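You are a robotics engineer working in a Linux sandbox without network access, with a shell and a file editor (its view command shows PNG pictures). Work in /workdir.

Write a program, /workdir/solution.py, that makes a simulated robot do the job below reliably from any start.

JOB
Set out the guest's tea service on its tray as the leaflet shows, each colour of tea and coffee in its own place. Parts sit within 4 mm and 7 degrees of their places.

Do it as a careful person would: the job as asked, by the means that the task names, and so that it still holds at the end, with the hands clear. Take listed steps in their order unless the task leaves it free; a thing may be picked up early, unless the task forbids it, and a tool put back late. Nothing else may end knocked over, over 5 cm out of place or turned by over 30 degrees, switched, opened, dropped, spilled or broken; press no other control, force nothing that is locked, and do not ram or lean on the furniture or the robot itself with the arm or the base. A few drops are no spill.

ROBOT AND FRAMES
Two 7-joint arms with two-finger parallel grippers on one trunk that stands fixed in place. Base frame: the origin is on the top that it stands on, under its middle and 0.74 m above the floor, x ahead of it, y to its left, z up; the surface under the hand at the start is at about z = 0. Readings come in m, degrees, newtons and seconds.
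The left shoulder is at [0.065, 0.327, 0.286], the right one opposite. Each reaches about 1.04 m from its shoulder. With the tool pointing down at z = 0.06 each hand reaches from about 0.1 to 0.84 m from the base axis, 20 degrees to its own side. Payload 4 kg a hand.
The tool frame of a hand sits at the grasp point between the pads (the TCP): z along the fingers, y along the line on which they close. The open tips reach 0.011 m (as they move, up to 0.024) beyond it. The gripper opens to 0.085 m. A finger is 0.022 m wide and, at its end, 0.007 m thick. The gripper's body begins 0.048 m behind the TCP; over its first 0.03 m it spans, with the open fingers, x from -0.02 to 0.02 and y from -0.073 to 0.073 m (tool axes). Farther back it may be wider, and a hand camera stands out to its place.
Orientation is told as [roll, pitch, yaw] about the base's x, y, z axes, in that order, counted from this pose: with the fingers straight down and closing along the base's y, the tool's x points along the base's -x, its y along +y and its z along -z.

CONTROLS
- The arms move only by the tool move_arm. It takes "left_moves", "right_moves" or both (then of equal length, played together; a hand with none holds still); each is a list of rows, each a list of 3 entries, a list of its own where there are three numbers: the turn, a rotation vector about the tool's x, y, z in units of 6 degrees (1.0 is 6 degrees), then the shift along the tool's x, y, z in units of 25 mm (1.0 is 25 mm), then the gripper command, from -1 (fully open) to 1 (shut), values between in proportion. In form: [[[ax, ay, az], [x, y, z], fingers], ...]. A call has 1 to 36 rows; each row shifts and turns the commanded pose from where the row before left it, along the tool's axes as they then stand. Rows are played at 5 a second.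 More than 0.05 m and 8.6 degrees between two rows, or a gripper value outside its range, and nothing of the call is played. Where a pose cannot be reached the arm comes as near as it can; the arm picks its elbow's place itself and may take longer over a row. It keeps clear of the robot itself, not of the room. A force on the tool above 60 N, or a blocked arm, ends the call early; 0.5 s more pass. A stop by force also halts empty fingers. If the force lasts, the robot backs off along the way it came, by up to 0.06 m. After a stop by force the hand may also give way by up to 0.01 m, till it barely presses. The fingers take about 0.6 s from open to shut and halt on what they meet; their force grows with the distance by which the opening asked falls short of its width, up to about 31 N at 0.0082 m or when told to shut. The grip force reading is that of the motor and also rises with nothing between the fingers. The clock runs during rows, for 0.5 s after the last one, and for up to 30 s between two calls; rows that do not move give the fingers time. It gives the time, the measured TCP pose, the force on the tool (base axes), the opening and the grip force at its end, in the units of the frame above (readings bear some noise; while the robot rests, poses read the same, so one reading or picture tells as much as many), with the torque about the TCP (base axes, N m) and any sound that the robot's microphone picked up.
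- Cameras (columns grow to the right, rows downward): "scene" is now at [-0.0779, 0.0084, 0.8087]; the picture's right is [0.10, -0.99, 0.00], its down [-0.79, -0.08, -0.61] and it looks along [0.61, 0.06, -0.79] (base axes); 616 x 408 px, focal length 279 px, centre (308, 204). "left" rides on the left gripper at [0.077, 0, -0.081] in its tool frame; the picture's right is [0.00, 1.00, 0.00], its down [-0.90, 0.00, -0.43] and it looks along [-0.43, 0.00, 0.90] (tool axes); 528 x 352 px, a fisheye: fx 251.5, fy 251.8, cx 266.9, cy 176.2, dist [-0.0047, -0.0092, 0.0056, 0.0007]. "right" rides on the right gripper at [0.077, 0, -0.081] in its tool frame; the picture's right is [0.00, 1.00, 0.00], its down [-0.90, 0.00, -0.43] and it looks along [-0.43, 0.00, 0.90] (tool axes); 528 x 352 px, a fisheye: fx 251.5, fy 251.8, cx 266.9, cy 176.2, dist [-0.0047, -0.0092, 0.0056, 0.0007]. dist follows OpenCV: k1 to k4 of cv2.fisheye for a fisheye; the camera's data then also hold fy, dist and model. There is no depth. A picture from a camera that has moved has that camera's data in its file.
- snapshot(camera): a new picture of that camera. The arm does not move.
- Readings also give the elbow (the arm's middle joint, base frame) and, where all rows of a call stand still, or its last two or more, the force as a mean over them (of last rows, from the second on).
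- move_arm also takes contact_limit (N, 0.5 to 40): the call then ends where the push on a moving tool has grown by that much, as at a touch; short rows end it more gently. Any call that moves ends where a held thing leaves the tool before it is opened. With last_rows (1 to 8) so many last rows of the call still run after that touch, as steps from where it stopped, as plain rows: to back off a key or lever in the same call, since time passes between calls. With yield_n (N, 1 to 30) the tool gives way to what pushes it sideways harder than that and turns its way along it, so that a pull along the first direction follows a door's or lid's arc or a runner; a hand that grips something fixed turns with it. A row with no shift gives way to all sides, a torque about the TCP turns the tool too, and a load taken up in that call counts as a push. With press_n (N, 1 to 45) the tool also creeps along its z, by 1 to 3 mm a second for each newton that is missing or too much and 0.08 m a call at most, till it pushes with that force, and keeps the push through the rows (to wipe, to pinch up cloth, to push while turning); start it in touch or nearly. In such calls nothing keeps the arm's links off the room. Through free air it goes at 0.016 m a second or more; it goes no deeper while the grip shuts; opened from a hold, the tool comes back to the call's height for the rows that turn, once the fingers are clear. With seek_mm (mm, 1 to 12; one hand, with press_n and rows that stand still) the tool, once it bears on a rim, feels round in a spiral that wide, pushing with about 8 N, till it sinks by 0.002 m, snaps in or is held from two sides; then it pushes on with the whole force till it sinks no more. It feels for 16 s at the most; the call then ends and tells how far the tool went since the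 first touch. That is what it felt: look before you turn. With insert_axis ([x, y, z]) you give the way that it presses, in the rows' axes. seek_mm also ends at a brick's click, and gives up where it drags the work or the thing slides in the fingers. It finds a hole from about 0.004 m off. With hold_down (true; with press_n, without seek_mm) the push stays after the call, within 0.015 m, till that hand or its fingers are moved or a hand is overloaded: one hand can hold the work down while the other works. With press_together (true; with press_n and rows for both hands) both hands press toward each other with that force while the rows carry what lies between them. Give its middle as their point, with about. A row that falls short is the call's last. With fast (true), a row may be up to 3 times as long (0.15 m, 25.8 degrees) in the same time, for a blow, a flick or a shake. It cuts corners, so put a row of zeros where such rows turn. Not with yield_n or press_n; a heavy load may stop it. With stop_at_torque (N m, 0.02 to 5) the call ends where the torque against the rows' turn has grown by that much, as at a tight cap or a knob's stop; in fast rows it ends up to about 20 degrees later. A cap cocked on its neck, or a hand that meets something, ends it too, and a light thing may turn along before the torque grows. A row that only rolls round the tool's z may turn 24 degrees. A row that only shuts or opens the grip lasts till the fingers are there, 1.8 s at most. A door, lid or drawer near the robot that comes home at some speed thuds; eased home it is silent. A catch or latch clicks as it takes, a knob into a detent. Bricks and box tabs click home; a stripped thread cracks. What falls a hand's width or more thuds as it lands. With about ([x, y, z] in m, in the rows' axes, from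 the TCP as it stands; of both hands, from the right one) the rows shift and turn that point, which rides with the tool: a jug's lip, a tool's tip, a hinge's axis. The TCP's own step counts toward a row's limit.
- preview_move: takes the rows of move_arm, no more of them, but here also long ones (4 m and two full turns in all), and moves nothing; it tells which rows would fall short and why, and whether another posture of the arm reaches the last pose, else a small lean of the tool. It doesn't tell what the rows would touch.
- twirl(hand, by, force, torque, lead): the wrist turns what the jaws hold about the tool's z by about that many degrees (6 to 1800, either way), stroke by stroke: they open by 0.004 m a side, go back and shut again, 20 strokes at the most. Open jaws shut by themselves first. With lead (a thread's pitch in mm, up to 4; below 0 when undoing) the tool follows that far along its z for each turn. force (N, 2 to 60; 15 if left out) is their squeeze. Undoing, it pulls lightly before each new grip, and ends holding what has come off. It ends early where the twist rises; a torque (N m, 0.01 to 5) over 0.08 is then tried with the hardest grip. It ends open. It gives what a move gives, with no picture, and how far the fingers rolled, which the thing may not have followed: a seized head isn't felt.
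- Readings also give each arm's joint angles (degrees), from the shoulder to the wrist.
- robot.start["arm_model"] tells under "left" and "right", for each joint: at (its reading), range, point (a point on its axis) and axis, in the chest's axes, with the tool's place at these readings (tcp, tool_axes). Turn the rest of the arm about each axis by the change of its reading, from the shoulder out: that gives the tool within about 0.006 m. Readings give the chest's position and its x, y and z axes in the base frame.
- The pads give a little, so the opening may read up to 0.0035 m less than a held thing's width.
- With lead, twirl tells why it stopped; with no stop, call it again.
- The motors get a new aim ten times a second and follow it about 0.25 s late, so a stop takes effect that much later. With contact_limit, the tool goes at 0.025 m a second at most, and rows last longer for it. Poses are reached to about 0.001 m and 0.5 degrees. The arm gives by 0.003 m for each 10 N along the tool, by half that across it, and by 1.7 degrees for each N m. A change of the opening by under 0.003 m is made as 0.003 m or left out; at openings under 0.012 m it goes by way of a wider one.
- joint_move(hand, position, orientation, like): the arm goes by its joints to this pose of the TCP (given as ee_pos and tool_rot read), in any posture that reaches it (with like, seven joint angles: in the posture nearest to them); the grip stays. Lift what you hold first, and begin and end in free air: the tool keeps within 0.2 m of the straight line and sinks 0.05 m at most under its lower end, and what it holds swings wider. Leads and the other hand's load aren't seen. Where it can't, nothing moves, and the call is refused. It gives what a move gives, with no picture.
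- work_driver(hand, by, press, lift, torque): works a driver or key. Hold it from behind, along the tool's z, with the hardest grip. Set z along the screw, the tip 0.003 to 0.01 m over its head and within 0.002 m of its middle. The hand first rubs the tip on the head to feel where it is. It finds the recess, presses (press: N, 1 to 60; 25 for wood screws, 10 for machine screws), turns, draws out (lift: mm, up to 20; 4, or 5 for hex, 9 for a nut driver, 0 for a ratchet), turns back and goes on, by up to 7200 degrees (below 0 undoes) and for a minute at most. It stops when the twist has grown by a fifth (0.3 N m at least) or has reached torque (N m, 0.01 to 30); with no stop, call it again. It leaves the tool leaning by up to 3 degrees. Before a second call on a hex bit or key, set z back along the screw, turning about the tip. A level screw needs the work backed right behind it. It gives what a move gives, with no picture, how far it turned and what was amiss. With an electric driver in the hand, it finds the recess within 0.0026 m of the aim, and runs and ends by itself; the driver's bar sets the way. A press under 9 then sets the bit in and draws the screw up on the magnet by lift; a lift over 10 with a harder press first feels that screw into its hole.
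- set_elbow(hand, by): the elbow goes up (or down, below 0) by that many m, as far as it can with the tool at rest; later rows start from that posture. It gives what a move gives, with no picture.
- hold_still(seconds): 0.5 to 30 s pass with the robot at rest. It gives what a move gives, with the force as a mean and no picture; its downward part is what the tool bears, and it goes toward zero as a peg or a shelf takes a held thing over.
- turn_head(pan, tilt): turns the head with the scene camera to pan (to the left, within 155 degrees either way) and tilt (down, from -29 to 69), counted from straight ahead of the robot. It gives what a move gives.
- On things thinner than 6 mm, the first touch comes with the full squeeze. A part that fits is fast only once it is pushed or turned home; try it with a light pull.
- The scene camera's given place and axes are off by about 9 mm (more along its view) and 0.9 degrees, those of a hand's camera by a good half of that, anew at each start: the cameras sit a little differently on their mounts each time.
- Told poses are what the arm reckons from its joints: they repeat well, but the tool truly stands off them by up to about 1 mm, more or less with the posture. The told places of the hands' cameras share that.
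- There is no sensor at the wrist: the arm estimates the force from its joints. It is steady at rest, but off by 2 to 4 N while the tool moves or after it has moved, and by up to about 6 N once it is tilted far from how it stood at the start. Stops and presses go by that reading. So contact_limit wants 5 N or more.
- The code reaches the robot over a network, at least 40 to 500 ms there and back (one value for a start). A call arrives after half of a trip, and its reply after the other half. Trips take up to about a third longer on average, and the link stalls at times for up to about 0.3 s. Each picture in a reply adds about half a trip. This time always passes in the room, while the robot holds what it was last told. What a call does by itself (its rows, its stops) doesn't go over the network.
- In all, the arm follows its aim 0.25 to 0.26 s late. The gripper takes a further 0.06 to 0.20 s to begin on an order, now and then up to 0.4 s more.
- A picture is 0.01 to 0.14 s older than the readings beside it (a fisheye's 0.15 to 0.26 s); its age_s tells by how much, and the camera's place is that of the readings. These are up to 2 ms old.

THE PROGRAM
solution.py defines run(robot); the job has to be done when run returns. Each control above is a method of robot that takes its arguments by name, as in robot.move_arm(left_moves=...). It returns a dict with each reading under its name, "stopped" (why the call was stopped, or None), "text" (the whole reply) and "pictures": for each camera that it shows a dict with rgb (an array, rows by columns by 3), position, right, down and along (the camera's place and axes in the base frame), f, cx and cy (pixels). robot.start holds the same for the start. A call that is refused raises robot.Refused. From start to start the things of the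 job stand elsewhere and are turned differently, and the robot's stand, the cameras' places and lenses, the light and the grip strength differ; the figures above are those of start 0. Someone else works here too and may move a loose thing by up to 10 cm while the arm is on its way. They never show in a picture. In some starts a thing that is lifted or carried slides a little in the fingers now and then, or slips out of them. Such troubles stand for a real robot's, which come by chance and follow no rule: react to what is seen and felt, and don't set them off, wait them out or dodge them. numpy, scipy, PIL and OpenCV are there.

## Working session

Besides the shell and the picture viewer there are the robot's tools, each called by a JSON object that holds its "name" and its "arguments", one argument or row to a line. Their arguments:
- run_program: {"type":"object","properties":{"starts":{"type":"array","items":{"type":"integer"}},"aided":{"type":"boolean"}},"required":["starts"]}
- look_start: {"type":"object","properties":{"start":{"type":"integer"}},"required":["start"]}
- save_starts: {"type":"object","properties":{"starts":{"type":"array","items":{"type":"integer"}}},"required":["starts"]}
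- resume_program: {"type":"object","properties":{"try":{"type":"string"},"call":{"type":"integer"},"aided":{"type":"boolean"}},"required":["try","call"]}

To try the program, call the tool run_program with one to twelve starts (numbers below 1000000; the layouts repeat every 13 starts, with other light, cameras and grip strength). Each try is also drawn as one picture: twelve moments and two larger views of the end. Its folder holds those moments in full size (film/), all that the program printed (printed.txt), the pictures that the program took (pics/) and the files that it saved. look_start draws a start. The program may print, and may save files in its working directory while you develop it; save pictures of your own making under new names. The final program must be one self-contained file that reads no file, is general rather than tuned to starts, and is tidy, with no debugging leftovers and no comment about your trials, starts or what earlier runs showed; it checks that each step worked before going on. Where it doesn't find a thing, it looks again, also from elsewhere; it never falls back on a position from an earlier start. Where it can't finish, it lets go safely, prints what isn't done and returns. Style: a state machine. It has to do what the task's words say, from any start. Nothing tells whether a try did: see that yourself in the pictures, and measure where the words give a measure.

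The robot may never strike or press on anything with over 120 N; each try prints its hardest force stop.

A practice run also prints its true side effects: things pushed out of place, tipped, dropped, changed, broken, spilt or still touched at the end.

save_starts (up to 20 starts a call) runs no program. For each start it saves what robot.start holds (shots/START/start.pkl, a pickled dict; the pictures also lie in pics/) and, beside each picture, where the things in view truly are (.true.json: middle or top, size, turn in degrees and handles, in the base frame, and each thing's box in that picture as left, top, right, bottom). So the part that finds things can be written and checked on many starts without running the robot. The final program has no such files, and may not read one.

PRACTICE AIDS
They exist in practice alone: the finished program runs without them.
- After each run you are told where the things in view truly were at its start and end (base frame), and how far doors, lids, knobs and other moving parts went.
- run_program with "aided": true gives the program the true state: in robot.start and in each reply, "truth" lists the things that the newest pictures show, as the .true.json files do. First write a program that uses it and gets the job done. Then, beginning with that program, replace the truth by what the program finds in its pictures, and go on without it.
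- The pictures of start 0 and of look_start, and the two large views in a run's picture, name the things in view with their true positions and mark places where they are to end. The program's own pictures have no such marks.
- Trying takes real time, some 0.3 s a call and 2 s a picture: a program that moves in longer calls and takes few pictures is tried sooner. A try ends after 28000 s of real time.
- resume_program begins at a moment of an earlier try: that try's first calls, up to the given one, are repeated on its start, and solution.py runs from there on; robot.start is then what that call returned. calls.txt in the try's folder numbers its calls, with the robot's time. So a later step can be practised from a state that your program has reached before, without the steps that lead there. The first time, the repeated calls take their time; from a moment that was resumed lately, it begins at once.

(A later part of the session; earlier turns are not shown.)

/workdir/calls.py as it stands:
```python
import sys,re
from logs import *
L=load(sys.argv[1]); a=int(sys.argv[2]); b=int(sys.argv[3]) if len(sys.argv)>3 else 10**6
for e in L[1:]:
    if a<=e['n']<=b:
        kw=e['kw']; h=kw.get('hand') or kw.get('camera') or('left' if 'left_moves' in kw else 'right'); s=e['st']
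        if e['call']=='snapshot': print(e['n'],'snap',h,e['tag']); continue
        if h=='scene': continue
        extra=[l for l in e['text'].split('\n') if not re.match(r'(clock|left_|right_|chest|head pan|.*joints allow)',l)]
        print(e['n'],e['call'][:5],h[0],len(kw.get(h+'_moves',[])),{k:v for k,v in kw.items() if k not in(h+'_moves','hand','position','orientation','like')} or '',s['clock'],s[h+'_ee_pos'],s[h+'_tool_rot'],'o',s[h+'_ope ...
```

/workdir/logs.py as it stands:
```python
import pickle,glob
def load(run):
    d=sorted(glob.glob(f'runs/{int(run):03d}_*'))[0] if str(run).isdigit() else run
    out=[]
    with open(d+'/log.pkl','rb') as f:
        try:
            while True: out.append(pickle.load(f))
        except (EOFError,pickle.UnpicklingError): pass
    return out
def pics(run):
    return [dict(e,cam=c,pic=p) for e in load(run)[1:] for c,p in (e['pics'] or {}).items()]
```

```bash
cd /workdir && cat src/f_finding.py
```

```text
# --------------------------------------------------------------------------- the table and what stands on it

CELL = 3 * MM
TILE = 0.05
TABLE_HUE = Hue((0.055, -0.085), (0.08, -0.125), 0.02)
MAT_HUE = Hue((-0.11, 0.11), (-0.16, 0.15), 0.025)


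def tints(views, points, hue, blur=1.0, bridge=1):
    """For each view and point: how like the hue the picture is there, and how much that view counts.

    Gaps in the colour of up to bridge pixels are filled."""
    likeness, weights = [], []
    for view in views:
        at = view.cells(view.project(points))
        filled = cv2.morphologyEx(view.likeness(hue), cv2.MORPH_CLOSE, np.ones((bridge, bridge), np.uint8))
        likeness.append(cv2.GaussianBlur(filled, (0, 0), blur)[at])
        weights.append(np.float32(~view.blocked[at] / np.linalg.norm(points - view.eye, axis=1) ** 2))
    return np.array(likeness), np.array(weights)


def mean_tint(views, points, hue, blur=1.0, bridge=1):
    likeness, weights = tints(views, points, hue, blur, bridge)
    return (likeness * weights).sum(axis=0) / (weights.sum(axis=0) + 1)


def clearance(points, shapes, enough=0.03):
    """The least distance from the points to the shapes (pairs of solid and pose), up to enough."""
    least = enough
    for solid, pose in shapes:
        near = points[np.linalg.norm(points - pose(solid.middle), axis=1) < solid.reach + least]
        if len(near):
            least = min(least, solid.distance(pose.inverse(near)).min())
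    return least


class Table:
    """What stays put: the top, the tray, the mats, the leaflet, and things that are no part of the job."""

    def __init__(self, tray, views):
        self.tray = tray
        self.frame = tray @ Pose([-0.45, -0.7, 0])
        self.size = (250, 440)
        self.cells = self.frame(np.array(list(np.ndindex(*self.size, 1))) * CELL)
        self.leaflet = self.find_leaflet(views)
        self.mats = self.find_mats(views)
        self.holders = []
        taken = self.under([(TRAY, tray), *self.mats], 6 * MM)
        bare = self.opened(mean_tint(views, self.cells, TABLE_HUE) > 0.5) | taken
        labels, _ = ndimage.label(bare)
        self.top = np.zeros(self.size, bool)
        self.top[ndimage.find_objects(labels)[labels[self.index(tray.p)] - 1]] = True
        local = self.leaflet.inverse(self.cells)
        self.behind_leaflet = ((local[:, 2] < 0) & (np.abs(local[:, 1]) < 0.216)).reshape(self.size)
        self.clutter = np.zeros((0, 3))

    def index(self, points):
        at = np.round(self.frame.inverse(points)[..., :2] / CELL).astype(int)
        return at[..., 0].clip(0, self.size[0] - 1), at[..., 1].clip(0, self.size[1] - 1)

    def opened(self, mask, size=3):
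        return ndimage.binary_opening(mask.reshape(self.size), np.ones((size, size)))

    def under(self, shapes, margin):
        """The cells that the shapes stand over."""
        mask = np.zeros(self.size, np.uint8)
        for solid, pose in shapes:
            cv2.fillConvexPoly(mask, cv2.convexHull(np.c_[self.index(pose(solid.skin))[::-1]].astype(np.int32)), 1)
        return ndimage.distance_transform_edt(mask == 0) * CELL <= margin

    def find_leaflet(self, views):
        shifts, best = grid(0.07, 0.1, 4 * MM), []
        for yaw in np.arange(-12, 12.1, 1.2):
            pose = self.tray @ Pose([-0.19, 0, 8 * MM], about(EZ, yaw) @ about(EY, 59))
            fits, seen = np.sum([agreement(LEAFLET, pose, view, shifts, 80) for view in views], axis=0)
            score = fits / (seen + 0.2)
            best.append((score.max(), pose.shifted(shifts[score.argmax()])))
        score, pose = max(best, key=lambda pair: pair[0])
        if score < 0.2:
            raise Trouble("the leaflet's stand was not found")
        return align(LEAFLET, pose, views, (10, 10, 0, 0, 0, 3)).pose

    def find_mats(self, views):
        labels, count = ndimage.label(self.opened(mean_tint(views, self.cells + EZ * MAT, MAT_HUE) > 0.4))
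        patches = [self.cells[labels.ravel() == label] for label in range(1, count + 1)]
        mats = []
        for side in (-1, 1):
            own = [patch for patch in patches
                   if len(patch) > 150 and 0.15 < side * self.tray.inverse(patch.mean(axis=0))[1] < 0.46]
            if own:
                centre, size, yaw = cv2.minAreaRect(np.vstack(own)[:, :2].astype(np.float32))
                x, y = (np.array(size) + CELL) / 2 / MM
                mats.append((Solid(Block((-x, -y, 0), (x, y, MAT / MM))), level(*centre, 0, yaw)))
        return mats

    def map_clutter(self, views, things):
        """Notes where things stand that are no part of the job, from the colour of the top."""
        bare = np.zeros(len(self.cells), bool)
        for hue, z in ((TABLE_HUE, 0.0), (MAT_HUE, MAT)):
            likeness, weights = tints(views, self.cells + EZ * z, hue)
            bare |= ((likeness > 0.3) & (weights > 0)).any(axis=0)
        known = self.under([(TRAY, self.tray), *self.mats, *(thing.shape for thing in things)], 12 * MM)
        strange = (~bare & (weights > 0).any(axis=0)).reshape(self.size) & ~known & ~self.behind_leaflet
        strange = self.opened(strange & ndimage.binary_erosion(self.top, iterations=5), 5)
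        spread = np.indices(self.size).sum(axis=0) % 2 == 0
        self.clutter = np.vstack([self.cells[(strange & spread).ravel()] + EZ * z for z in (0.02, 0.04, 0.06, 0.08)])

    def inside_mat(self, points):
        """How far the points lie inside a mat's border; below zero outside."""
        return np.max([np.full(len(points), -1.0)] + [(mat.pieces[0].half - np.abs(pose.inverse(points)))[:, :2].min(axis=1)
                                                      for mat, pose in self.mats], axis=0)

    def on_tray(self, point):
        return bool((np.abs(self.tray.inverse(point)) < TRAY.pieces[0].half)[:2].all())

    def supports(self, points):
        """The lowest and the highest level at which a part may stand at each of the points."""
        local, inside = self.tray.inverse(points), self.inside_mat(points)
        deck = np.max([(np.abs(local - piece.middle) < piece.half)[:, :2].all(axis=1) * 2 * piece.half[2]
                       for piece in TRAY.pieces], axis=0)
        return np.c_[np.where(deck > 0, 7.5 * MM, MAT * (inside > 6 * MM)), np.maximum(deck, MAT * (inside > -0.02))]

    @property
    def shapes(self):
        return [(TRAY, self.tray), (LEAFLET_STAND, self.leaflet), *self.mats, *self.holders]


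# --------------------------------------------------------------------------- finding the parts

def best_views(views, point, most=3):
    """The views that show a point best, each with a weight."""
    weighed = [(view.eye[2] ** 0.5 / np.linalg.norm(view.eye - point) ** 2.5, view) for view in views
               if view.sees(point + grid(0.02, 0.02, 0.02)).mean() > 0.3]
    weighed = sorted(weighed, key=lambda pair: -pair[0])[:most]
    return [(weight / weighed[0][0], view) for weight, view in weighed]


def edge_fits(solid, pose, view, others=()):
    """How well each visible point of the outline lies on an edge of the picture, from -1 to 1."""
    points, tangents = visible_outline(solid, pose, view, others)
    if len(points) < 3:
        return np.zeros(0)
    pixels, normals, _ = view.trace(points, tangents)
    return (view.flow[view.cells(pixels)] * doubled(normals)).sum(axis=1)


def evidence(kind, pose, views, others=()):
    """How well the pictures bear out the part at this pose: its edges, its colour, and how much of it shows."""
    edges = colour = shown = tinted = 0.0
    for weight, view in best_views(views, pose(kind.solid.middle)):
        fits = edge_fits(kind.solid, pose, view, others)
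        share = weight / len(kind.solid.outline(pose.inverse(view.eye))[0])
        edges, shown = edges + share * fits.sum(), shown + share * len(fits)
        core = pose(kind.solid.core)
        core = core[unhidden(core, view, others)]
        colour += weight * view.likeness(kind.hue, view.cells(view.project(core))).sum()
        tinted += weight * len(core)
    return edges / (shown + 0.05), colour / (tinted + 2), shown


def merit(kind, pose, views, others=()):
    """One figure for the evidence. Colour counts less with a cup, whose inside may lie in deep shade."""
    edges, colour, shown = evidence(kind, pose, views, others)
    return edges * min(1.0, (0.8 if kind.body else 0.5) + colour / 0.7) if shown > 0.2 else 0.0


def judged(kind, fit, views, others, favour):
    """The part at a fitted pose, its figures scaled by how likely such a pose is: the more upright the likelier."""
    score, favour = merit(kind, fit.pose, views, others), favour * (1 - fit.pose.tilt / 2500)
    return Thing(kind, fit.pose, favour * score, favour * (score + fit.support))


def likeliest(things):
    return max(things, key=lambda thing: thing.rank)


def stances(kind, fallen):
    """The ways a part may be turned, standing or lying."""
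    step = np.degrees(4.5 * MM / kind.solid.reach)
    on_end = np.arange(0, 360 / kind.fold, step) if kind.fold > 1 else [0]
    if fallen:
        return [about(EZ, yaw) @ about(EY, tilt) @ about(EZ, 90) for tilt in kind.lying
                for yaw in (np.arange(0, 360, 1.4 * step) if tilt < 180 else on_end)]
    return [about(EZ, yaw) for yaw in on_end]


def rest_height(solid, R):
    return -(solid.skin @ R[2]).min()


def resting(kind, spots, turns):
    """The part's poses on each of the spots, turned to each of the given axes."""
    return [Pose(spot - R @ kind.solid.middle * [1, 1, 0] + EZ * rest_height(kind.body or kind.solid, R), R)
            for spot in spots for R in turns]


def suspects(kind, fallen, cells, views, table):
    """The poses at which the part's outline and colour best match the pictures, best first."""
    body, turns = kind.body or kind.solid, stances(kind, fallen)
    if kind.thin and not fallen:
        cells = cells[table.inside_mat(cells) > 0.01]
    if not turns or not len(cells):
        return []
    floors = table.supports(cells)
    height = rest_height(body, turns[0]) + body.core.mean(axis=0) @ turns[0][2]
    middles = cells + EZ * (floors.mean(axis=1) + height)[:, None]
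    tint = mean_tint(views, middles, kind.hue, blur=2.0, bridge=21 if body is CARTON else 1)
    chosen = np.flatnonzero(tint > 0.18)
    keys = np.floor(cells[chosen, :2] / TILE) @ [1000, 1]
    tiles = sorted((chosen[keys == key] for key in np.unique(keys)), key=lambda tile: -np.sort(tint[tile])[-30:].sum())
    found = []
    for tile in tiles[:200 if len(turns) == 1 else 20]:
        twice = tile[floors[tile, 1] > floors[tile, 0]]
        spots = np.vstack([cells[tile] + EZ * floors[tile, :1], cells[twice] + EZ * floors[twice, 1:]])
        centre, seeing, best = spots.mean(axis=0), best_views(views, middles[tile].mean(axis=0)), []
        for R in turns:
            pose = Pose(centre - R @ body.middle * [1, 1, 0] + EZ * rest_height(body, R), R)
            total, shown = np.zeros(len(spots)), 0.25
            for weight, view in seeing:
                fits, seen = agreement(body, pose, view, spots - centre, most=50)
                total, shown = total + weight * fits, shown + weight * seen
            score = total / shown + 0.2 * tint[np.r_[tile, twice]]
            best.append((score.max(), pose.shifted(spots[score.argmax()] - centre)))
        found += sorted(best, key=lambda pair: -pair[0])[:3 if fallen else 1]
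    return [pose for _, pose in sorted(found, key=lambda pair: -pair[0])]


def with_handle(pose, views):
    """Turns a cup about its axis to where the pictures show its handle: by its edges, and as white beside the cup."""
    def score(turned):
        total = 0.0
        for view in views:
            rod = turned(HANDLE.pieces[0].points)
            rod = rod[unhidden(rod + 0.1 * unit(rod - view.eye), view, [(CUP_BODY, pose)])]
            total += (edge_fits(HANDLE, turned, view, [(CUP_BODY, pose)]) - 0.2).sum()
            total += 0.6 * (view.likeness(WHITE, view.cells(view.project(rod))) - 0.5).sum()
        return total

    turns = [pose @ Pose(R=about(EZ, spin)) for spin in range(0, 360, 5)]
    return max((turned for turned in turns if turned(HANDLE.skin)[:, 2].min() > -6 * MM), key=score, default=pose)


def afloat(solid, pose, table):
    """How far the part's lowest point lies over the levels at which it may rest there, or under them."""
    skin = pose(solid.skin)
    lowest = skin[skin[:, 2].argmin()]
    low, high = table.supports(lowest[None])[0]
    return lowest[2] - np.clip(lowest[2], low, low if 5 < pose.tilt < 35 and not table.on_tray(lowest) else high)


def nearest_rest(kind, R):
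    """The axes nearest to R with which the part rests on a level top."""
    axis, tilts = R[:, 2], (0, *kind.lying)
    if kind.solid is CARTON:
        axis, tilts = max([*R.T, *-R.T], key=lambda side: side[2]), (0,)
    tilt = angle_between(axis, EZ)
    return about(unit(np.cross(EZ, axis)), min(tilts, key=lambda rest: abs(rest - tilt)) - tilt) @ R


def settle(kind, pose, views, table, others=(), spans=(4, 2.5, 1.5, 1.5)):
    """Fits a part to the pictures: at rest on the level under it, unless another pose is clearly better."""
    solid, middle = kind.solid, pose(kind.solid.middle)
    views = [view for _, view in best_views(views, middle)]
    floors, spin = table.supports(middle[None])[0], 6 if kind.fold else 0
    flats = resting(kind, [np.r_[middle[:2], floor] for floor in set(floors)], [nearest_rest(kind, pose.R)])
    if solid is CARTON and views:
        shifts = grid(0.012, 0.012, 0.002)
        flats += [flat.shifted(shifts[sum(agreement(solid, flat, view, shifts)[0] for view in views).argmax()])
                  for flat in flats]
    starts, fits = [pose], []
    for flat in flats:
        fit = align(solid, flat, views, (6, 6, 0, 0, 0, 8 if 35 < flat.tilt < 145 else spin), spans, others)
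        fits.append(judged(kind, fit, views, others, 1.06))
    if pose.tilt < 35 and floors[0] < floors[1] and not kind.thin:
        flat = likeliest(fits).pose
        for yaw in range(0, 360, 45):
            astride = flat.turned(about(EZ, yaw) @ EX * (floors[1] - floors[0]) / solid.reach * 0.7, flat(solid.middle))
            astride = astride.at_height(floors[0] + rest_height(solid, astride.R))
            starts.append(align(solid, astride, views, (6, 6, 0, 0, 0, 0), spans, others).pose)
    for start in starts:
        fit = align(solid, start, views, (6, 6, 4, 10, 10, spin), spans if start is pose else spans[-3:], others, start.R)
        gap = afloat(solid, fit.pose, table) / MM
        if abs(gap) > 3.5 or angle_between(fit.pose.R[:, 2], flats[0].R[:, 2]) > 4:
            fits.append(judged(kind, fit, views, others, np.interp(gap, (-12, -2, 2, 10), (0.65, 1, 1, 0.88))))
    return likeliest(fits)


def follow_up(kind, pose, views, table, others):
    """The part fitted from a suspect pose: a list of one, or of none if the pictures do not bear it out at all."""
    if kind.body:
        seeing = [view for _, view in best_views(views, pose.p)]
        pose = with_handle(align(kind.body, pose, seeing, (6, 6, 3, 4, 4, 0), axes=pose.R).pose, seeing)
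    return [settle(kind, pose, views, table, others)] if merit(kind, pose, views, others) > 0.15 else []


def rivals(thing, views, table, others):
    """Fits of the part about where it was seen, but resting another way up."""
    def differs(pose):
        return angle_between(pose.R[:, 2], thing.pose.R[:, 2]) > 30

    cells, fits = table.cells[np.linalg.norm((table.cells - thing.middle)[:, :2], axis=1) < 0.02], []
    for fallen in (False, True):
        for pose in list(filter(differs, suspects(thing.kind, fallen, cells, views, table)))[:4]:
            fits += follow_up(thing.kind, pose, views, table, others)
    return [fit for fit in fits if differs(fit.pose)]


def seated(place, tray, views, others, favour=1.12):
    """The part with its foot in its place, where it may lean a little: a list of one, if the pictures show it there."""
    kind, fits = place.kind, []
    views = [view for _, view in best_views(views, place.on(tray).p)]
    for lean in (0, -2.5, 2.5) if kind is WELCOME else (0,):
        start = place.on(tray) @ Pose(R=about(EX, lean))
        slack = (1.2, 1.2, 0.3, 1.5, 1.5, {0: 0, 2: 0.5}.get(kind.fold, 4))
        fit = align(kind.solid, start, views, slack, (5, 3, 1.5, 1.5), others, pivot=start.p)
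        fits.append(judged(kind, fit, views, others, favour))
    return [likeliest(fits)] if likeliest(fits).merit > 0.35 * favour else []


def overlap(thing, other):
    """Whether two parts claim the same room."""
    apart = np.linalg.norm(thing.middle - other.middle)
    return apart < 0.015 or apart < 0.15 and any(
        clearance(a.pose(np.vstack([a.kind.solid.core, a.kind.solid.skin])), [b.shape]) < -1.2 * MM - 0.04 * apart
        for a, b in ((thing, other), (other, thing)))


def detect(wanted, views, table, known, near=None):
    """Looks in the views for the wanted parts (a list of kinds), clear of the known ones: standing, then lying."""
    found, guesses = [], []
    for fallen, enough in ((False, 0.52), (True, 0.4)):
        missing = list(wanted)
        for thing in found:
            missing.remove(thing.kind)
        free = ndimage.binary_dilation(table.top, iterations=2) & ~table.behind_leaflet
        cells = table.cells[(free & ~table.under([thing.shape for thing in known + found], 0)).ravel()]
        if near is not None:
            cells = cells[np.linalg.norm((cells - near)[:, :2], axis=1) < 0.16]
        for kind in dict.fromkeys(missing):
            for pose in suspects(kind, fallen, cells, views, table)[:2 * missing.count(kind) + 3]:
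                others = [thing.shape for thing in known + found if np.linalg.norm(thing.pose.p - pose.p) < 0.15]
                guesses += follow_up(kind, pose, views, table, others)
        for guess in sorted(guesses, key=lambda thing: -thing.rank):
            if guess.merit > enough and guess.kind in missing and not any(overlap(guess, other) for other in known + found):
                missing.remove(guess.kind)
                found.append(guess)
    return found


def in_hand(thing, held, view, keen):
    """The held part's pose in the tool's frame, from a picture.

    The part may have slid along the pads or swung about the line between them; keen takes any sign of that.
    A heavy part that was picked up from its side is likely to have swung."""
    kind, solid, pose, closing = thing.kind, thing.kind.solid, view.tool @ held, view.tool.R[:, 1]
    endwise = abs(closing @ pose.R[:, 2]) > 0.7
    upright = view.tool.R[:, 2] if endwise else pose.R[:, 2]
    axes, spin = np.c_[np.cross(closing, upright), closing, upright], 3 * (kind.fold == 1 and not endwise)
    most_doubt = 0.08 if thing.fallen and kind in (COFFEE_CUP, WATER) else 1.0

    def fitted(start, slack):
        fit = align(solid, start, [view], slack, (5, 3, 1.5, 1.5), axes=axes, pivot=start(solid.middle * EZ))
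        return merit(kind, fit.pose, [view]) + 0.1 * np.log(fit.count + 1), fit.pose

    if kind.thin:
        return held
    steady = fitted(pose, (1.0, 0.5, 0, 0, 0, spin))
    shifts, starts = grid(0.014, 0.014, 0.002)[:, :2] @ view.tool.R[:, ::2].T, [pose]
    for swing in range(-60, 61, 4):
        swung = pose.turned(closing * np.radians(swing), view.tool(EZ * 0.01))
        fits, seen = agreement(solid, swung, view, shifts)
        starts.append(swung.shifted(shifts[(fits / (seen + 0.4) - 3 * np.linalg.norm(shifts, axis=1)).argmax()]))
    choices = [(steady[0] + 0.06 * (not keen), steady[1])]
    for start in starts:
        score, slid = fitted(start, (3, 0.4, 4, 0, 6, spin))
        moved = slid.apart(pose, solid.core)
        choices.append((score - min(6 * moved + (moved / 0.035) ** 2, most_doubt), slid))
    return view.tool.inverse @ max(choices, key=lambda pair: pair[0])[1]
```

```bash
cd /workdir && cat src/d_vision.py; cat tr.sh; cat e5a.py; cat e5.py; cat dev.py
```

```text
# --------------------------------------------------------------------------- pictures

TONES = np.array([[1 / 3, 1.4, -0.6], [1 / 3, -1.4, -0.6], [1 / 3, 0.0, 1.2]], np.float32)
POCKET_HUE = np.array([0.065, -0.115])


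@dataclass(frozen=True)
class Hue:
    """A colour: its palest and deepest tint as (log r/g, log b/g), and the spread about them.

    light: the brightness, as a share of a picture's usual one, that rules the colour out, and that fully suits it."""

    pale: tuple
    deep: tuple
    spread: float
    light: tuple = (-1.0, 0.0)


WHITE = Hue((0.0, 0.02), (0.0, -0.02), 0.028, light=(0.3, 0.55))


def doubled(normals):
    """Directions with their angles doubled, so that opposite ones agree."""
    return np.c_[normals[:, 0] ** 2 - normals[:, 1] ** 2, 2 * normals[:, 0] * normals[:, 1]]


def told_camera(picture):
    """A camera's pose as its picture tells it: x to the right, y down, z along the view."""
    axes = np.array([picture[name] for name in ("right", "down", "along")], float)
    return Pose(picture["position"], Rotation.from_matrix(axes.T).as_matrix())


class View:
    """A picture of a hand camera. That rides on the arm's tool, so its pose is taken from there."""

    def __init__(self, picture, arm):
        rgb = np.asarray(picture["rgb"], np.float32)
        self.focal = np.array([picture["f"], picture.get("fy", picture["f"])])
        self.centre = np.array([picture["cx"], picture["cy"]])
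        self.dist = picture["dist"] if picture.get("model") == "fisheye" else None
        self.tool, self.opening, self.cast = arm.pose, arm.opening, arm.cast
        self.tones = cv2.GaussianBlur(rgb, (0, 0), 0.7) @ TONES
        self.place(self.tool @ arm.mount, rough=not arm.calibrated)
        dx, dy = (cv2.Sobel(self.tones, cv2.CV_32F, *order) / 8 for order in ((1, 0), (0, 1)))
        energy = (dx * dx + dy * dy).sum(axis=2)
        grain = float(np.sqrt(np.median(energy[60:260, 120:400])))
        floor = (1.5 * grain + 0.015 * self.tones[..., 0]) ** 2
        flow = np.dstack([(dx * dx - dy * dy).sum(axis=2), 2 * (dx * dy).sum(axis=2)])
        self.flow = cv2.GaussianBlur(flow / (energy + floor)[..., None], (0, 0), 0.8)
        soft = cv2.GaussianBlur(rgb, (0, 0), 1.2)
        logs = np.log(soft + 6)
        self.chroma, self.glare = logs[..., ::2] - logs[..., 1:2], soft.min(axis=2) > 225

    def likeness(self, hue, cells=...):
        """How like the hue the pixels are, from 0 to 1."""
        pale, deep, cast, (poor, good) = np.float32([hue.pale, hue.deep, self.cast, hue.light])
        apart = (self.chroma[cells] - cast) * ~self.glare[cells][..., None] - pale
        apart -= np.clip(apart @ (deep - pale) / np.sum((deep - pale) ** 2), 0, 1)[..., None] * (deep - pale)
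        light = self.tones[..., 0][cells] / self.usual_light
        return (np.exp(-0.5 * (apart[..., 0] ** 2 + apart[..., 1] ** 2) / hue.spread ** 2)
                * np.clip((light - poor) / (good - poor), 0, 1))

    def place(self, camera, rough=False):
        """Sets the camera's pose, and with it the pixels that the fingers and the picture's border block."""
        self.eye, self.axes = camera.p, camera.R.T
        height, width = self.tones.shape[:2]
        blocked = np.ones((height, width), np.uint8)
        blocked[4:-4, 4:-4] = 0
        if self.dist is not None:
            rows, columns = np.ogrid[:height, :width]
            blocked[np.hypot(columns - self.centre[0], rows - self.centre[1]) > self.focal[0]] = 1
        fingers, size = np.zeros_like(blocked), 37 if rough else 9
        for slabs in hand(round(self.opening / MM)).pieces[:4]:
            for corners in self.project(self.tool(slabs.corners)):
                cv2.fillConvexPoly(fingers, cv2.convexHull(corners.round().astype(np.int32)), 1)
        self.blocked = (blocked | cv2.dilate(fingers, np.ones((size, size), np.uint8))).astype(bool)
        self.usual_light = np.median(self.tones[..., 0][~self.blocked])

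    def project(self, points):
        local = (np.asarray(points) - self.eye) @ self.axes.T
        if self.dist is None:
            return self.centre + self.focal * local[..., :2] / np.maximum(local[..., 2:], 1e-3)
        side = np.maximum(np.hypot(local[..., 0], local[..., 1]), 1e-12)
        angle = np.arctan2(side, local[..., 2]).clip(max=1.4)
        bent = angle * np.polyval([*self.dist[::-1], 1.0], angle * angle)
        return self.centre + self.focal * local[..., :2] * (bent / side)[..., None]

    def cells(self, pixels):
        """Row and column of each pixel, kept inside the picture."""
        height, width = self.blocked.shape
        return ((pixels[..., 1] + 0.5).astype(int).clip(0, height - 1),
                (pixels[..., 0] + 0.5).astype(int).clip(0, width - 1))

    def sees(self, points):
        return ~self.blocked[self.cells(self.project(points))]

    def trace(self, points, tangents):
        """Where edge points show, their normals there, and the pixels they move across per metre of shift."""
        pixels = self.project(points)
        slopes = (self.project(points[:, None] + 1e-5 * np.eye(3)) - pixels[:, None]) / 1e-5
        normals = unit(np.einsum("nk,nki->ni", tangents, slopes))[:, ::-1] * [-1, 1]
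        return pixels, normals, np.einsum("nki,ni->nk", slopes, normals)

    def nearest_edges(self, pixels, normals, span, two_toned=False, masked=True):
        """The offset along each normal to the best edge within span pixels, and whether there is one.

        With two_toned, only edges count that get darker along the normal; with masked, none on the fingers."""
        steps = np.arange(-span - 1.5, span + 1.6, 0.5)
        grid = (pixels[:, None] + normals[:, None] * steps[:, None]).astype(np.float32)
        tones = cv2.remap(self.tones, grid[..., 0], grid[..., 1], cv2.INTER_CUBIC)
        change = tones[:, :-2] - tones[:, 2:]
        strength = change[..., 0] if two_toned else np.linalg.norm(change, axis=2)
        before, here, after = strength[:, :-2], strength[:, 1:-1], strength[:, 2:]
        steps, grid = steps[2:-2], grid[:, 2:-2]
        cells = self.cells(grid)
        aligned = (self.flow[cells] * doubled(normals)[:, None]).sum(axis=2)
        merit = (np.sqrt(here.clip(0)) * (here >= before) * (here > after) * (aligned > 0.25)
                 * ~(self.blocked[cells] & masked) * np.exp(-0.8 * (steps / span) ** 2))
        best, rows = merit.argmax(axis=1), np.arange(len(pixels))
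        a, b, c = before[rows, best], here[rows, best], after[rows, best]
        return steps[best] + 0.25 * (a - c) / np.minimum(a - 2 * b + c, -1e-9), merit[rows, best] > 0


def unhidden(points, view, others):
    """Which of the points neither the fingers nor the others (pairs of solid and pose) hide."""
    seen = view.sees(points)
    for other, place in others:
        inverse = place.inverse
        seen[seen] = ~other.hides(inverse(points[seen]), inverse(view.eye), slack=-1 * MM)
    return seen


def visible_outline(solid, pose, view, others=()):
    """Points and tangents of the solid's edges that show in the view."""
    points, tangents = solid.outline(pose.inverse(view.eye))
    points, tangents = pose(points), tangents @ pose.R.T
    seen = unhidden(points, view, others)
    return points[seen], tangents[seen]


def agreement(solid, pose, view, shifts, most=70):
    """For each shift of the pose: the summed agreement of outline and picture, and how much of the outline shows."""
    points, tangents = solid.outline(pose.inverse(view.eye))
    pick = np.linspace(0, len(points) - 1, min(most, len(points))).astype(int)
    points, tangents = pose(points[pick]), tangents[pick] @ pose.R.T
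    _, normals, _ = view.trace(points, tangents)
    results = []
    for first in range(0, len(shifts), 500):
        cells = view.cells(view.project(points + shifts[first:first + 500, None]))
        seen = ~view.blocked[cells]
        fits = (view.flow[cells] * doubled(normals)).sum(axis=2)
        results.append([(fits * seen).mean(axis=1), seen.mean(axis=1)])
    return np.hstack(results)


def grid(half_x, half_y, step, heights=(0.0,)):
    xs, ys = (np.arange(-int(half / step), int(half / step) + 1) * step for half in (half_x, half_y))
    return np.array(list(itertools.product(xs, ys, heights)))


def robust_solve(J, offsets, scale, stiffness, drift, weights=1.0):
    """The step that best explains the offsets (pixels), held back toward where the unknowns began."""
    step = np.zeros(J.shape[1])
    for _ in range(5):
        w = weights / (1 + ((offsets - J @ step) / scale) ** 2)
        step = np.linalg.solve((J.T * w) @ J + np.diag(stiffness), (J.T * w) @ offsets - stiffness * drift)
    return step


@dataclass
class Fit:
    pose: Pose
    support: float
    count: int


def align(solid, pose, views, slack, spans=(4, 2.5, 1.5, 1.5), others=(), axes=np.eye(3), pivot=None, focus=None):
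    """Moves the solid until its outline lies on the pictures' edges.

    slack tells how freely it may shift along (mm) and turn about (degrees) the given axes, through pivot.
    With focus, edges near that point count most."""
    slack = np.maximum(np.r_[np.array(slack[:3]) * MM, np.radians(slack[3:])], 1e-7)
    pivot = pose(solid.middle) if pivot is None else pivot
    drift, support, count = np.zeros(6), 0.0, 0
    for span in spans:
        rows, offsets, weights, count = [], [], [], 0
        for view in views:
            points, tangents = visible_outline(solid, pose, view, others)
            if len(points) < 5:
                continue
            pixels, normals, slopes = view.trace(points, tangents)
            offset, found = view.nearest_edges(pixels, normals, span, solid.two_toned)
            rows.append(np.c_[slopes @ axes, np.cross(points - pivot, slopes) @ axes][found])
            offsets.append(offset[found])
            distance = np.linalg.norm(points[found] - focus, axis=1) if focus is not None else 0 * offset[found]
            weights.append(1 / (1 + (distance / 0.07) ** 2))
            count += len(points)
        if not rows or sum(map(len, rows)) < 8:
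            return Fit(pose, 0.0, count)
        J, offsets = np.vstack(rows), np.concatenate(offsets)
        step = robust_solve(J, offsets, max(0.5, span / 3), 1 / slack ** 2, drift, np.concatenate(weights))
        support = float((np.abs(offsets - J @ step) < 1.0).sum() / count)
        pose = pose.turned(axes @ step[3:], pivot).shifted(axes @ step[:3])
        pivot, drift = pivot + axes @ step[:3], drift + step
    return Fit(pose, support, count)


def seek_tray(views, near, reach, spread):
    """The level pose, within reach (m, x and y) and spread (degrees) of near, at which the tray shows best."""
    distance = min(np.linalg.norm(view.eye - near.p) for view in views)
    shifts, guesses = grid(*reach, 0.003 + 0.004 * distance), []
    for yaw in range(-spread, spread + 1, 2 if distance < 0.6 else 4):
        pose = level(*near.p, near.yaw + yaw)
        scores = np.mean([agreement(TRAY, pose, view, shifts, 150)[0] for view in views], axis=0)
        guesses.append((scores.max(), pose.shifted(shifts[scores.argmax()])))
    return max(guesses, key=lambda pair: pair[0])


def calibrate(views, mount, tray, known):
    """Refines a hand camera's pose in the tool's frame from pictures of the tray and the open pads.

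    The tray's pose is refined with it, unless that is known."""
    drift = np.zeros(9)
    stiffness = 1 / np.r_[[8 * MM] * 3, [0.015] * 3, [0.05 * MM if known else 1.0] * 3] ** 2
    for span, on_pads in ((12, 0), (12, 0), (9, 0), (7, 0), (5, 0), (3, 0), (3, 6), (3, 4), (2, 2.5), (1.5, 2), (1.5, 1.5)):
        rows, offsets, count = [], [], 0
        for view in views:
            outlines = [(*visible_outline(TRAY, tray, view), span, True),
                        (view.tool(PAD_EDGES[0]), PAD_EDGES[1] @ view.tool.R.T, on_pads, False)]
            for points, tangents, reach, of_tray in outlines:
                if len(points) < 5 or not reach:
                    continue
                pixels, normals, slopes = view.trace(points, tangents)
                offset, found = view.nearest_edges(pixels, normals, reach, True, masked=of_tray)
                moved = np.c_[slopes[:, :2], np.cross(points - tray.p, slopes)[:, 2]] * of_tray
                rows.append(np.c_[-slopes @ view.axes.T, -np.cross(points - view.eye, slopes) @ view.axes.T, moved][found])
                offsets.append(offset[found])
                count += len(points)
        if count < 100:
            return mount, Fit(tray, 0.0, count)
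        J, offsets = np.vstack(rows), np.concatenate(offsets)
        step = robust_solve(J, offsets, max(0.5, span / 4, on_pads / 3), stiffness, drift)
        mount, drift = mount @ Pose(step[:3], turn(step[3:6])), drift + step
        tray = tray.turned(step[8] * EZ, tray.p).shifted([*step[6:8], 0])
        for view in views:
            view.place(view.tool @ mount)
    return mount, Fit(tray, float((np.abs(offsets - J @ step) < 1.0).sum() / count), count)


def colour_cast(views, tray):
    """A camera's colour cast, from the pale floors of the tray's pockets."""
    centres = SAUCER_POCKETS + [(row, column) for row in CAPSULE_ROWS.values() for column in CAPSULE_COLUMNS]
    points = tray(np.vstack([circle(6, FLOOR, MM, centre)[0] for centre in centres]))
    samples = [view.chroma[view.cells(view.project(points[view.sees(points)]))] for view in views]
    return np.median(np.vstack(samples), axis=0) - POCKET_HUE
#!/bin/bash
# tr.sh RUNNO : irregular lines of the traces
for d in /workdir/runs/$(printf %03d $1)_*; do echo "== ${d##*/}"; grep -v -E "(approach -> GRASP|grasp -> CARRY|carry -> AIM|aim -> SEAT|seat -> RELEASE|release -> VERIFY|verify -> CHOOSE|choose -> |find_tray -> SURVEY|finish -> DONE|inspect -> FINISH|recover -> CHOOSE)" $d/trace.txt | cut -c1-150; done
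SEED,PLAY,GROUPS=1,.6,[[2,3,4,5],[6,7],[8,9,10,11],[12,13],[15,16],[17,18]]

# ---- dev: practise recovery: let go of some parts in mid-carry, or lay them on their side
_carry,_verify,_choose=Job.carry,Job.verify,Job.choose
_D={}
def _mode(job,place):
    if 'rng' not in _D:
        _D['rng']=g=np.random.default_rng(int(abs(job.rig.robot.start['left_ee_pos'][0])*1e4)+SEED)
        _D['todo']={LEAFLET_STEPS[i]:str(g.choice(['drop','lay'],p=[1-PLAY,PLAY])) for i in [g.choice(grp) for grp in GROUPS]}
        print('practice:',[(LEAFLET_STEPS.index(p),p.kind.name,m) for p,m in _D['todo'].items()])
    return _D['todo'].get(place)
def choose(self):
    r=_choose(self)
    if r is State.APPROACH and self.plan.place and _mode(self,self.plan.place)=='lay':
        place,th=self.plan.place,self.plan.thing; k=th.kind; pl=None
        if k is WATER: _D['todo'][place]='tip'; return r
        if k.lying:
            y=_D['rng'].uniform(0,360)
            for dy in (0,90,180,270):
                pl=pl or self.cheapest([(th,resting(k,self.spots(th),[about(EZ,y+dy)@about(EY,k.lying[0])@about(EZ,roll) for roll in (0,90,180,270)]),None,0)])
        if pl: self.plan=pl; _D['laid']=(pl.thing,place)
        else: _D['todo'][place]='drop'
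    return r
def verify(self):
    if _D.get('laid') and _D['laid'][0] is self.plan.thing and self.plan.place is None:
        th,place=_D.pop('laid'); _D['todo'].pop(place); print(REC.n,'laid',th.kind.name,th.middle.round(3),'axis',th.pose.R[:,2].round(2)); self.lose(th); return State.CHOOSE
    return _verify(self)
def carry(self):
    plan,arm=self.plan,self.arm
    if plan.place and _mode(self,plan.place)=='tip':
        _D['todo'].pop(plan.place); solid=plan.thing.kind.solid
        loads,obstacles=[(hand(round(arm.opening/MM)),Pose()),(solid,self.held)],self.obstacles(but=plan.thing)
        arm.go(arm.aimed.shifted(EZ*0.012),pace=0.006,rest=0)
        spot=free_spots(plan.thing,self.table,self.shapes())[0]
        arm.go(*carrying_route(arm,Pose(arm.aimed.p+(spot-plan.thing.pose.p)+EZ*.004,arm.aimed.R),obstacles,loads),pace=0.015)
        arm.go(arm.aimed.turned(arm.aimed.R[:,1]*.5,(arm.aimed@self.held).p),rest=2); arm.open_to(FULL_OPEN,rest=4)
        print(REC.n,'tipped',(arm.pose@self.held).p.round(3)); raise Trouble('let go for practice')
    if plan.place and _mode(self,plan.place)=='drop':
        _D['todo'].pop(plan.place); solid=plan.thing.kind.solid
        loads,obstacles=[(hand(round(arm.opening/MM)),Pose()),(solid,self.held)],self.obstacles(but=plan.thing)
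        arm.go(arm.aimed.shifted(EZ*0.012),pace=0.006,rest=0)
        poses,last,joints=[],arm.aimed,arm.joints
        for goal in carrying_route(arm,plan.goal.shifted(EZ*(plan.entry+HEADROOM))@self.held.inverse,obstacles,loads):
            part,joints=arm.line(last,goal,joints,0.015); poses+=part; last=goal
        k=int(_D['rng'].uniform(.3,.95)*len(poses))
        if k>3 and arm.play(poses[:k-2]): raise Trouble('real slip')
        arm.asked=min(arm.opening+0.012,FULL_OPEN); arm.play(poses[max(k-2,0):k+2])
        print(REC.n,'dropped',plan.thing.kind.name,(arm.pose@self.held).p.round(3)); raise Trouble('let go for practice')
    return _carry(self)
Job.carry,Job.verify,Job.choose=carry,verify,choose
import pickle,sys,glob,os,json,time
exec(''.join(open(f).read() for f in sorted(glob.glob('src/*.py'))))
from logs import pics,load
from mont import mont
from geo import gam,hit
np.set_printoptions(precision=4,suppress=True,linewidth=200)
def toolpose(s,h): return Pose(s[h+'_ee_pos'],Rotation.from_euler('xyz',s[h+'_tool_rot'],degrees=True).as_matrix()@DOWN)
exec(open('devser.py').read())
from types import SimpleNamespace as NS
def mkview(pic,st,h,mount=None,cast=np.zeros(2)):
    v=View(pic,NS(pose=toolpose(st,h),opening=st[h+'_opening'],cast=cast,mount=mount or _NOM,calibrated=mount is not None)); v.picture=pic; v.hand=h; return v
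def mk(e,M=None):
    v=mkview(e['pic'],e['st'],e['cam'],M and Pose(*M[e['cam']])); v.tag=e['tag']; v.n=e['n']; return v
SURV=['runs/013_start1']+sorted(glob.glob('runs/014_*'))
def survey(d):
    "views, tray, truth of a survey run"
    P=[p for p in pics(d) if p['call']=='snapshot']
    T={}
    for e in load(d)[1:]:
        for t in e['st'].get('truth') or []: T[(t['name'],tuple(t['centre']))]=t
    c=d+'/cal2.pkl'
    if not os.path.exists(c):
        t=[t for t in T.values() if t['name']=='tea tray'][0]; M={}; TR={}
        for h in('right','left'):
            V=[mk(p) for p in P if p['cam']==h]; m,f=calibrate(V,_NOM,level(*t["centre"][:2],0,t["yaw"]-90),False); M[h]=(m.p,m.R); TR[h]=(f.pose.p,f.pose.R)
            print(d,h,round(f.support,2),((f.pose.p[:2]-t['centre'][:2])/MM).round(1),round(f.pose.yaw,2),m.p/MM)
        pickle.dump((M,TR),open(c,'wb'))
    M,TR=pickle.load(open(c,'rb'))
    V=[mk(p,M) for p in P]; tray=Pose(*TR['left'])
    for h in M:
        c=colour_cast([v for v in V if v.hand==h and v.tag=='cal'],tray)
        for v in V:
            if v.hand==h: v.cast=c
    return V,tray,list(T.values())
def draw(v,items,scale=2,g=.7):
    I=cv2.resize(gam(v.picture['rgb'][:,:,::-1],g),None,fx=scale,fy=scale,interpolation=cv2.INTER_CUBIC)
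    for S,P,*name in items:
        p,_=visible_outline(S,P,v)
        for q in (v.project(P(S.middle))[None] if 0 else v.project(p)): cv2.circle(I,tuple(((q+.5)*scale-.5).round().astype(int).tolist()),1,(0,0,255),-1)
        if name and len(p): cv2.putText(I,name[0],tuple((v.project(p).max(0)*scale).astype(int).tolist()),0,.4,(0,0,0))
    return I
def crop(v,S,P,size=200,dots=True):
    p,t=S.outline(P.inverse(v.eye)); px=v.project(P(p)); c=(px.min(0)+px.max(0))/2; h=(px.max(0)-px.min(0)).max()*.75; s=size/2/h
    im=cv2.warpAffine(gam(v.picture['rgb'][:,:,::-1]),np.array([[s,0,size/2-c[0]*s],[0,s,size/2-c[1]*s]]),(size,size),flags=cv2.INTER_CUBIC)
    if dots:
        for q in (px-c)*s+size/2: cv2.circle(im,tuple(int(round(a)) for a in q),1,(0,0,255),-1)
    return im
def rundir(r): return sorted(glob.glob(f'runs/{int(r):03d}_*'))[0] if str(r).isdigit() else ('runs/'+r if not r.startswith('runs/') else r)
_LOGS={}
def log(r):
    d=rundir(r)
    if d not in _LOGS: _LOGS[d]=load(d)
    return _LOGS[d]
def states(r,name=''): return [(int(os.path.basename(f)[:4]),os.path.basename(f)[5:-4],f) for f in sorted(glob.glob(rundir(r)+f'/state/*{name}.pkl'))]
def jobat(r,path):
    L=log(r); n=int(os.path.basename(path)[:4])
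    class Rb: start=dict(L[0]['start'])
    if 'arm_model' not in Rb.start: Rb.start['arm_model']=load(16)[0]['start']['arm_model']
    j=_restore(Job(Rb),path)
    if j.table and not j.bystanders and int(rundir(r)[5:8])<20: j.bystanders=[Thing(k,j.tray@P) for k,P in zip(BYSTANDERS,(level(-.016,-.547,0),level(.162,-.501,0,95),level(.162,-.595,0)))]
    if n: j.rig.readings.update(L[n]['st'])
    if int(rundir(r)[5:8])<18 and j.table:
        for a in j.arms: a.mount=Pose(*recal(r,j.tray)[a.side])
    return j
def viewat(r,n,j):
    e=log(r)[n]; h=e['kw']['camera']; a=[a for a in j.arms if a.side==h][0]
    return mkview(e['pics'][h],e['st'],h,a.mount,a.cast)
def snaps(r,a,b): return [e['n'] for e in log(r)[a+1:b+1] if e['call']=='snapshot']
def spans(r,name):
    out=[]
    for l in open(rundir(r)+'/trace.txt'):
        w=l.split(); a,b=map(int,w[0].split('-'))
        if w[3]==name: out.append((a,b,rundir(r)+f'/state/{a:04d}_{name}.pkl',l))
    return out
def recal(r,tray):
    c=rundir(r)+'/cal2.pkl'
    if not os.path.exists(c):
        a,b,_,_=spans(r,'survey')[0]; M={}
        for h in('left','right'):
            V=[mkview(log(r)[n]['pics'][h],log(r)[n]['st'],h) for n in snaps(r,a,b) if log(r)[n]['kw']['camera']==h]
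            m,f=calibrate(V,_NOM,tray,False); M[h]=(m.p,m.R); print('recal',r,h,f.support,f.pose.p-tray.p)
        pickle.dump(M,open(c,'wb'))
    return pickle.load(open(c,'rb'))
def show(r,ns,items=lambda j,v:[],st=None,cols=3,scale=1.25,out='v/a.png'):
    ims=[]; S=states(r)
    for n in ns:
        f=st or [s for s in S if s[0]<n][-1][2]; j=jobat(r,f); v=viewat(r,n,j); I=draw(v,items(j,v),scale); cv2.putText(I,str(n),(5,20),0,.7,(0,0,255),2); ims.append(I)
    while len(ims)%cols: ims.append(ims[0]*0)
    cv2.imwrite(out,np.vstack([np.hstack(ims[i:i+cols]) for i in range(0,len(ims),cols)]))
def planinfo(r,f):
    j=jobat(r,f); p=j.plan; th=p.thing; T=th.pose@p.grip; G=p.goal@p.grip
    d=lambda P:f'{P.p.round(3)} z{P.R[:,2].round(2)} x{P.R[:,0].round(2)}'
    print(os.path.basename(f),p.arm.side,'cost',round(p.cost,1),'open',p.taking,p.leaving,'place',bool(p.place),'\n  part',d(th.pose),'\n  goal',d(p.goal),'\n  tool',d(T),'\n  toolgoal',d(G),'\n  grip',(p.grip.p/MM).round(),p.grip.R[:,2].round(2),p.grip.R[:,1].round(2))
```

```bash
cd /workdir && head -60 runs/026_start53/trace.txt | cut -c1-220; cat runs/026_start53/printed.txt | cut -c1-200
```

```text
0-6 t20 cpu4 find_tray -> SURVEY 
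6-38 t91 cpu78 survey -> CHOOSE []
38-38 t91 cpu0 choose -> APPROACH lower divider left cost 0.1 at [0.418 0.623 0.025] tilt 0 lean 0,0 
38-45 t131 cpu0 approach -> GRASP 
45-48 t135 cpu0 grasp -> CARRY 
48-50 t142 cpu0 carry -> AIM 
50-51 t142 cpu0 aim -> SEAT 
51-53 t150 cpu0 seat -> RELEASE 
53-57 t156 cpu0 release -> VERIFY 
57-58 t156 cpu0 verify -> CHOOSE 
58-58 t156 cpu0 choose -> CHOOSE 
58-58 t156 cpu0 choose -> APPROACH upper divider left cost 0.2 at [0.478 0.623 0.029] tilt 0 lean 0,0 
58-66 t166 cpu1 approach -> GRASP 
66-69 t171 cpu0 grasp -> CARRY 
69-71 t178 cpu0 carry -> AIM 
71-72 t178 cpu0 aim -> SEAT 
72-75 t184 cpu0 seat -> SQUARE_UP 
75-77 t194 cpu0 square_up -> CARRY 
77-79 t197 cpu0 carry -> TROUBLE the left hand fell short: stopped in row 5 (left hand): the held thing left the tool; the commanded pose is now the measured one 
79-81 t200 cpu0 recover -> CHOOSE 
81-81 t200 cpu0 choose -> SEARCH 
81-88 t223 cpu0 search -> CHOOSE ['upper divider']
88-88 t223 cpu0 choose -> SURVEY 
88-126 t314 cpu42 survey -> CHOOSE ['upper divider']
126-126 t314 cpu0 choose -> SURVEY 
126-164 t423 cpu38 survey -> CHOOSE ['upper divider']
164-164 t423 cpu0 choose -> SURVEY 
164-202 t550 cpu34 survey -> CHOOSE ['upper divider']
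202-202 t550 cpu0 choose -> SURVEY 
202-240 t662 cpu37 survey -> CHOOSE ['upper divider']
240-240 t662 cpu0 choose -> SURVEY 
240-278 t774 cpu44 survey -> CHOOSE ['upper divider']
278-278 t774 cpu0 choose -> SURVEY 
278-278 t774 cpu0 survey -> FINISH ['upper divider']
278-279 t807 cpu0 finish -> DONE 
practice: [(4, 'camomile tea', 'drop'), (7, 'milk pot', 'lay'), (11, 'gold capsule', 'drop'), (12, 'water bottle', 'drop'), (16, 'saucer', 'lay'), (18, 'cup', 'drop')]
carry: the left hand fell short: stopped in row 5 (left hand): the held thing left the tool; the commanded pose is now the measured one
Not done: the upper divider is not in its place.
Not done: the breakfast tea is not in its place.
Not done: the mint tea is not in its place.
Not done: the camomile tea is not in its place.
Not done: the berry tea is not in its place.
Not done: the milk pot is not in its place.
Not done: the milk pot is not in its place.
Not done: the teal capsule is not in its place.
Not done: the teal capsule is not in its place.
Not done: the gold capsule is not in its place.
Not done: the gold capsule is not in its place.
Not done: the water bottle is not in its place.
Not done: the water bottle is not in its place.
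Not done: the welcome card is not in its place.
Not done: the saucer is not in its place.
Not done: the saucer is not in its place.
Not done: the cup is not in its place.
Not done: the cup is not in its place.
real s 1086 cpu 280 calls 279 clock 807.2
```

```bash
cd /workdir && python3 calls.py runs/026_start53 69 82 | cut -c1-400; cat t43.py
```

```text
69 move_ l 3  170.7 [0.4794, 0.6421, 0.0535] [-0.2, 0.0, -90.0] o 0.0027 33.5 F [-0.7, 0.0, 0.5]   
70 move_ l 3  171.9 [0.4798, 0.6422, 0.0661] [-0.2, 0.0, -90.0] o 0.0027 33.4 F [-0.5, 1.1, -1.6]   
71 move_ l 25  177.6 [0.4785, 0.4732, 0.0946] [0.0, 0.2, -179.7] o 0.0027 33.8 F [-1.9, 2.3, 1.2]   
72 snap left aim:upper divider
73 move_ l 2  178.7 [0.4786, 0.4732, 0.0947] [0.0, 0.2, -179.7] o 0.0027 34.0 F [-1.8, 2.2, 1.1]   
74 move_ l 34 {'contact_limit': 6.0} 182.5 [0.4781, 0.4733, 0.0775] [0.0, 0.2, -179.7] o 0.0027 33.6 F [-0.7, 1.0, 0.2]  stopped in row 16 (left hand): the force on the tool changed by as much as was asked; the commanded pose now lies on the row's line, as far along as the tool got stopped in row 16 (left hand): the force on the tool changed by as much as was asked; the commanded pose now lies on 
75 move_ l 6  184.2 [0.4784, 0.4736, 0.0946] [0.0, 0.2, -179.7] o 0.0027 33.4 F [-1.4, 0.5, 0.0]   
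76 move_ l 16  188.0 [0.4786, 0.3655, 0.0969] [0.0, 0.2, -179.7] o 0.0027 33.6 F [-0.2, 1.1, 0.0]   
77 move_ l 27 {'contact_limit': 12.0} 194.1 [0.4782, 0.3657, 0.0705] [0.0, 0.2, -179.7] o 0.0027 33.8 F [0.4, 0.8, 0.4]  stopped in row 27 (left hand): the force on the tool changed by as much as was asked; the commanded pose now lies on the row's line, as far along as the tool got stopped in row 27 (left hand): the force on the tool changed by as much as was asked; the commanded pose now lies on 
78 move_ l 3  195.3 [0.478, 0.3656, 0.0824] [0.0, 0.2, -179.7] o 0.0027 33.9 F [-0.5, 0.6, -0.7]   
79 move_ l 17  196.6 [0.4785, 0.3681, 0.1067] [0.0, 0.2, -179.7] o 0.0 31.2 F [0.2, 0.5, -0.6]  stopped in row 5 (left hand): the held thing left the tool; the commanded pose is now the measured one stopped in row 5 (left hand): the held thing left the tool; the commanded pose is now the measured one
80 move_ l 3  198.2 [0.4785, 0.3682, 0.1067] [0.0, 0.2, -179.7] o 0.0168 0.0 F [0.3, 0.8, -0.6]   
81 move_ l 7  200.2 [0.4778, 0.3682, 0.1765] [0.0, 0.2, -179.7] o 0.0168 0.0 F [0.5, 0.4, -1.2]   
82 move_ l 1  201.0 [0.4781, 0.3678, 0.2003] [0.0, 0.3, -179.7] o 0.0168 0.1 F [-0.9, 0.0, -0.7]   
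from dev import *
r=sys.argv[1]
def items(j,v):
    out=[(TRAY,j.tray)]
    if j.held is not None: out.append((j.plan.thing.kind.solid,v.tool@j.held))
    elif j.plan: out.append((j.plan.thing.kind.solid,j.plan.thing.pose))
    return out
show(r,[int(a) for a in sys.argv[2:]],items,cols=2,scale=1.5)
```

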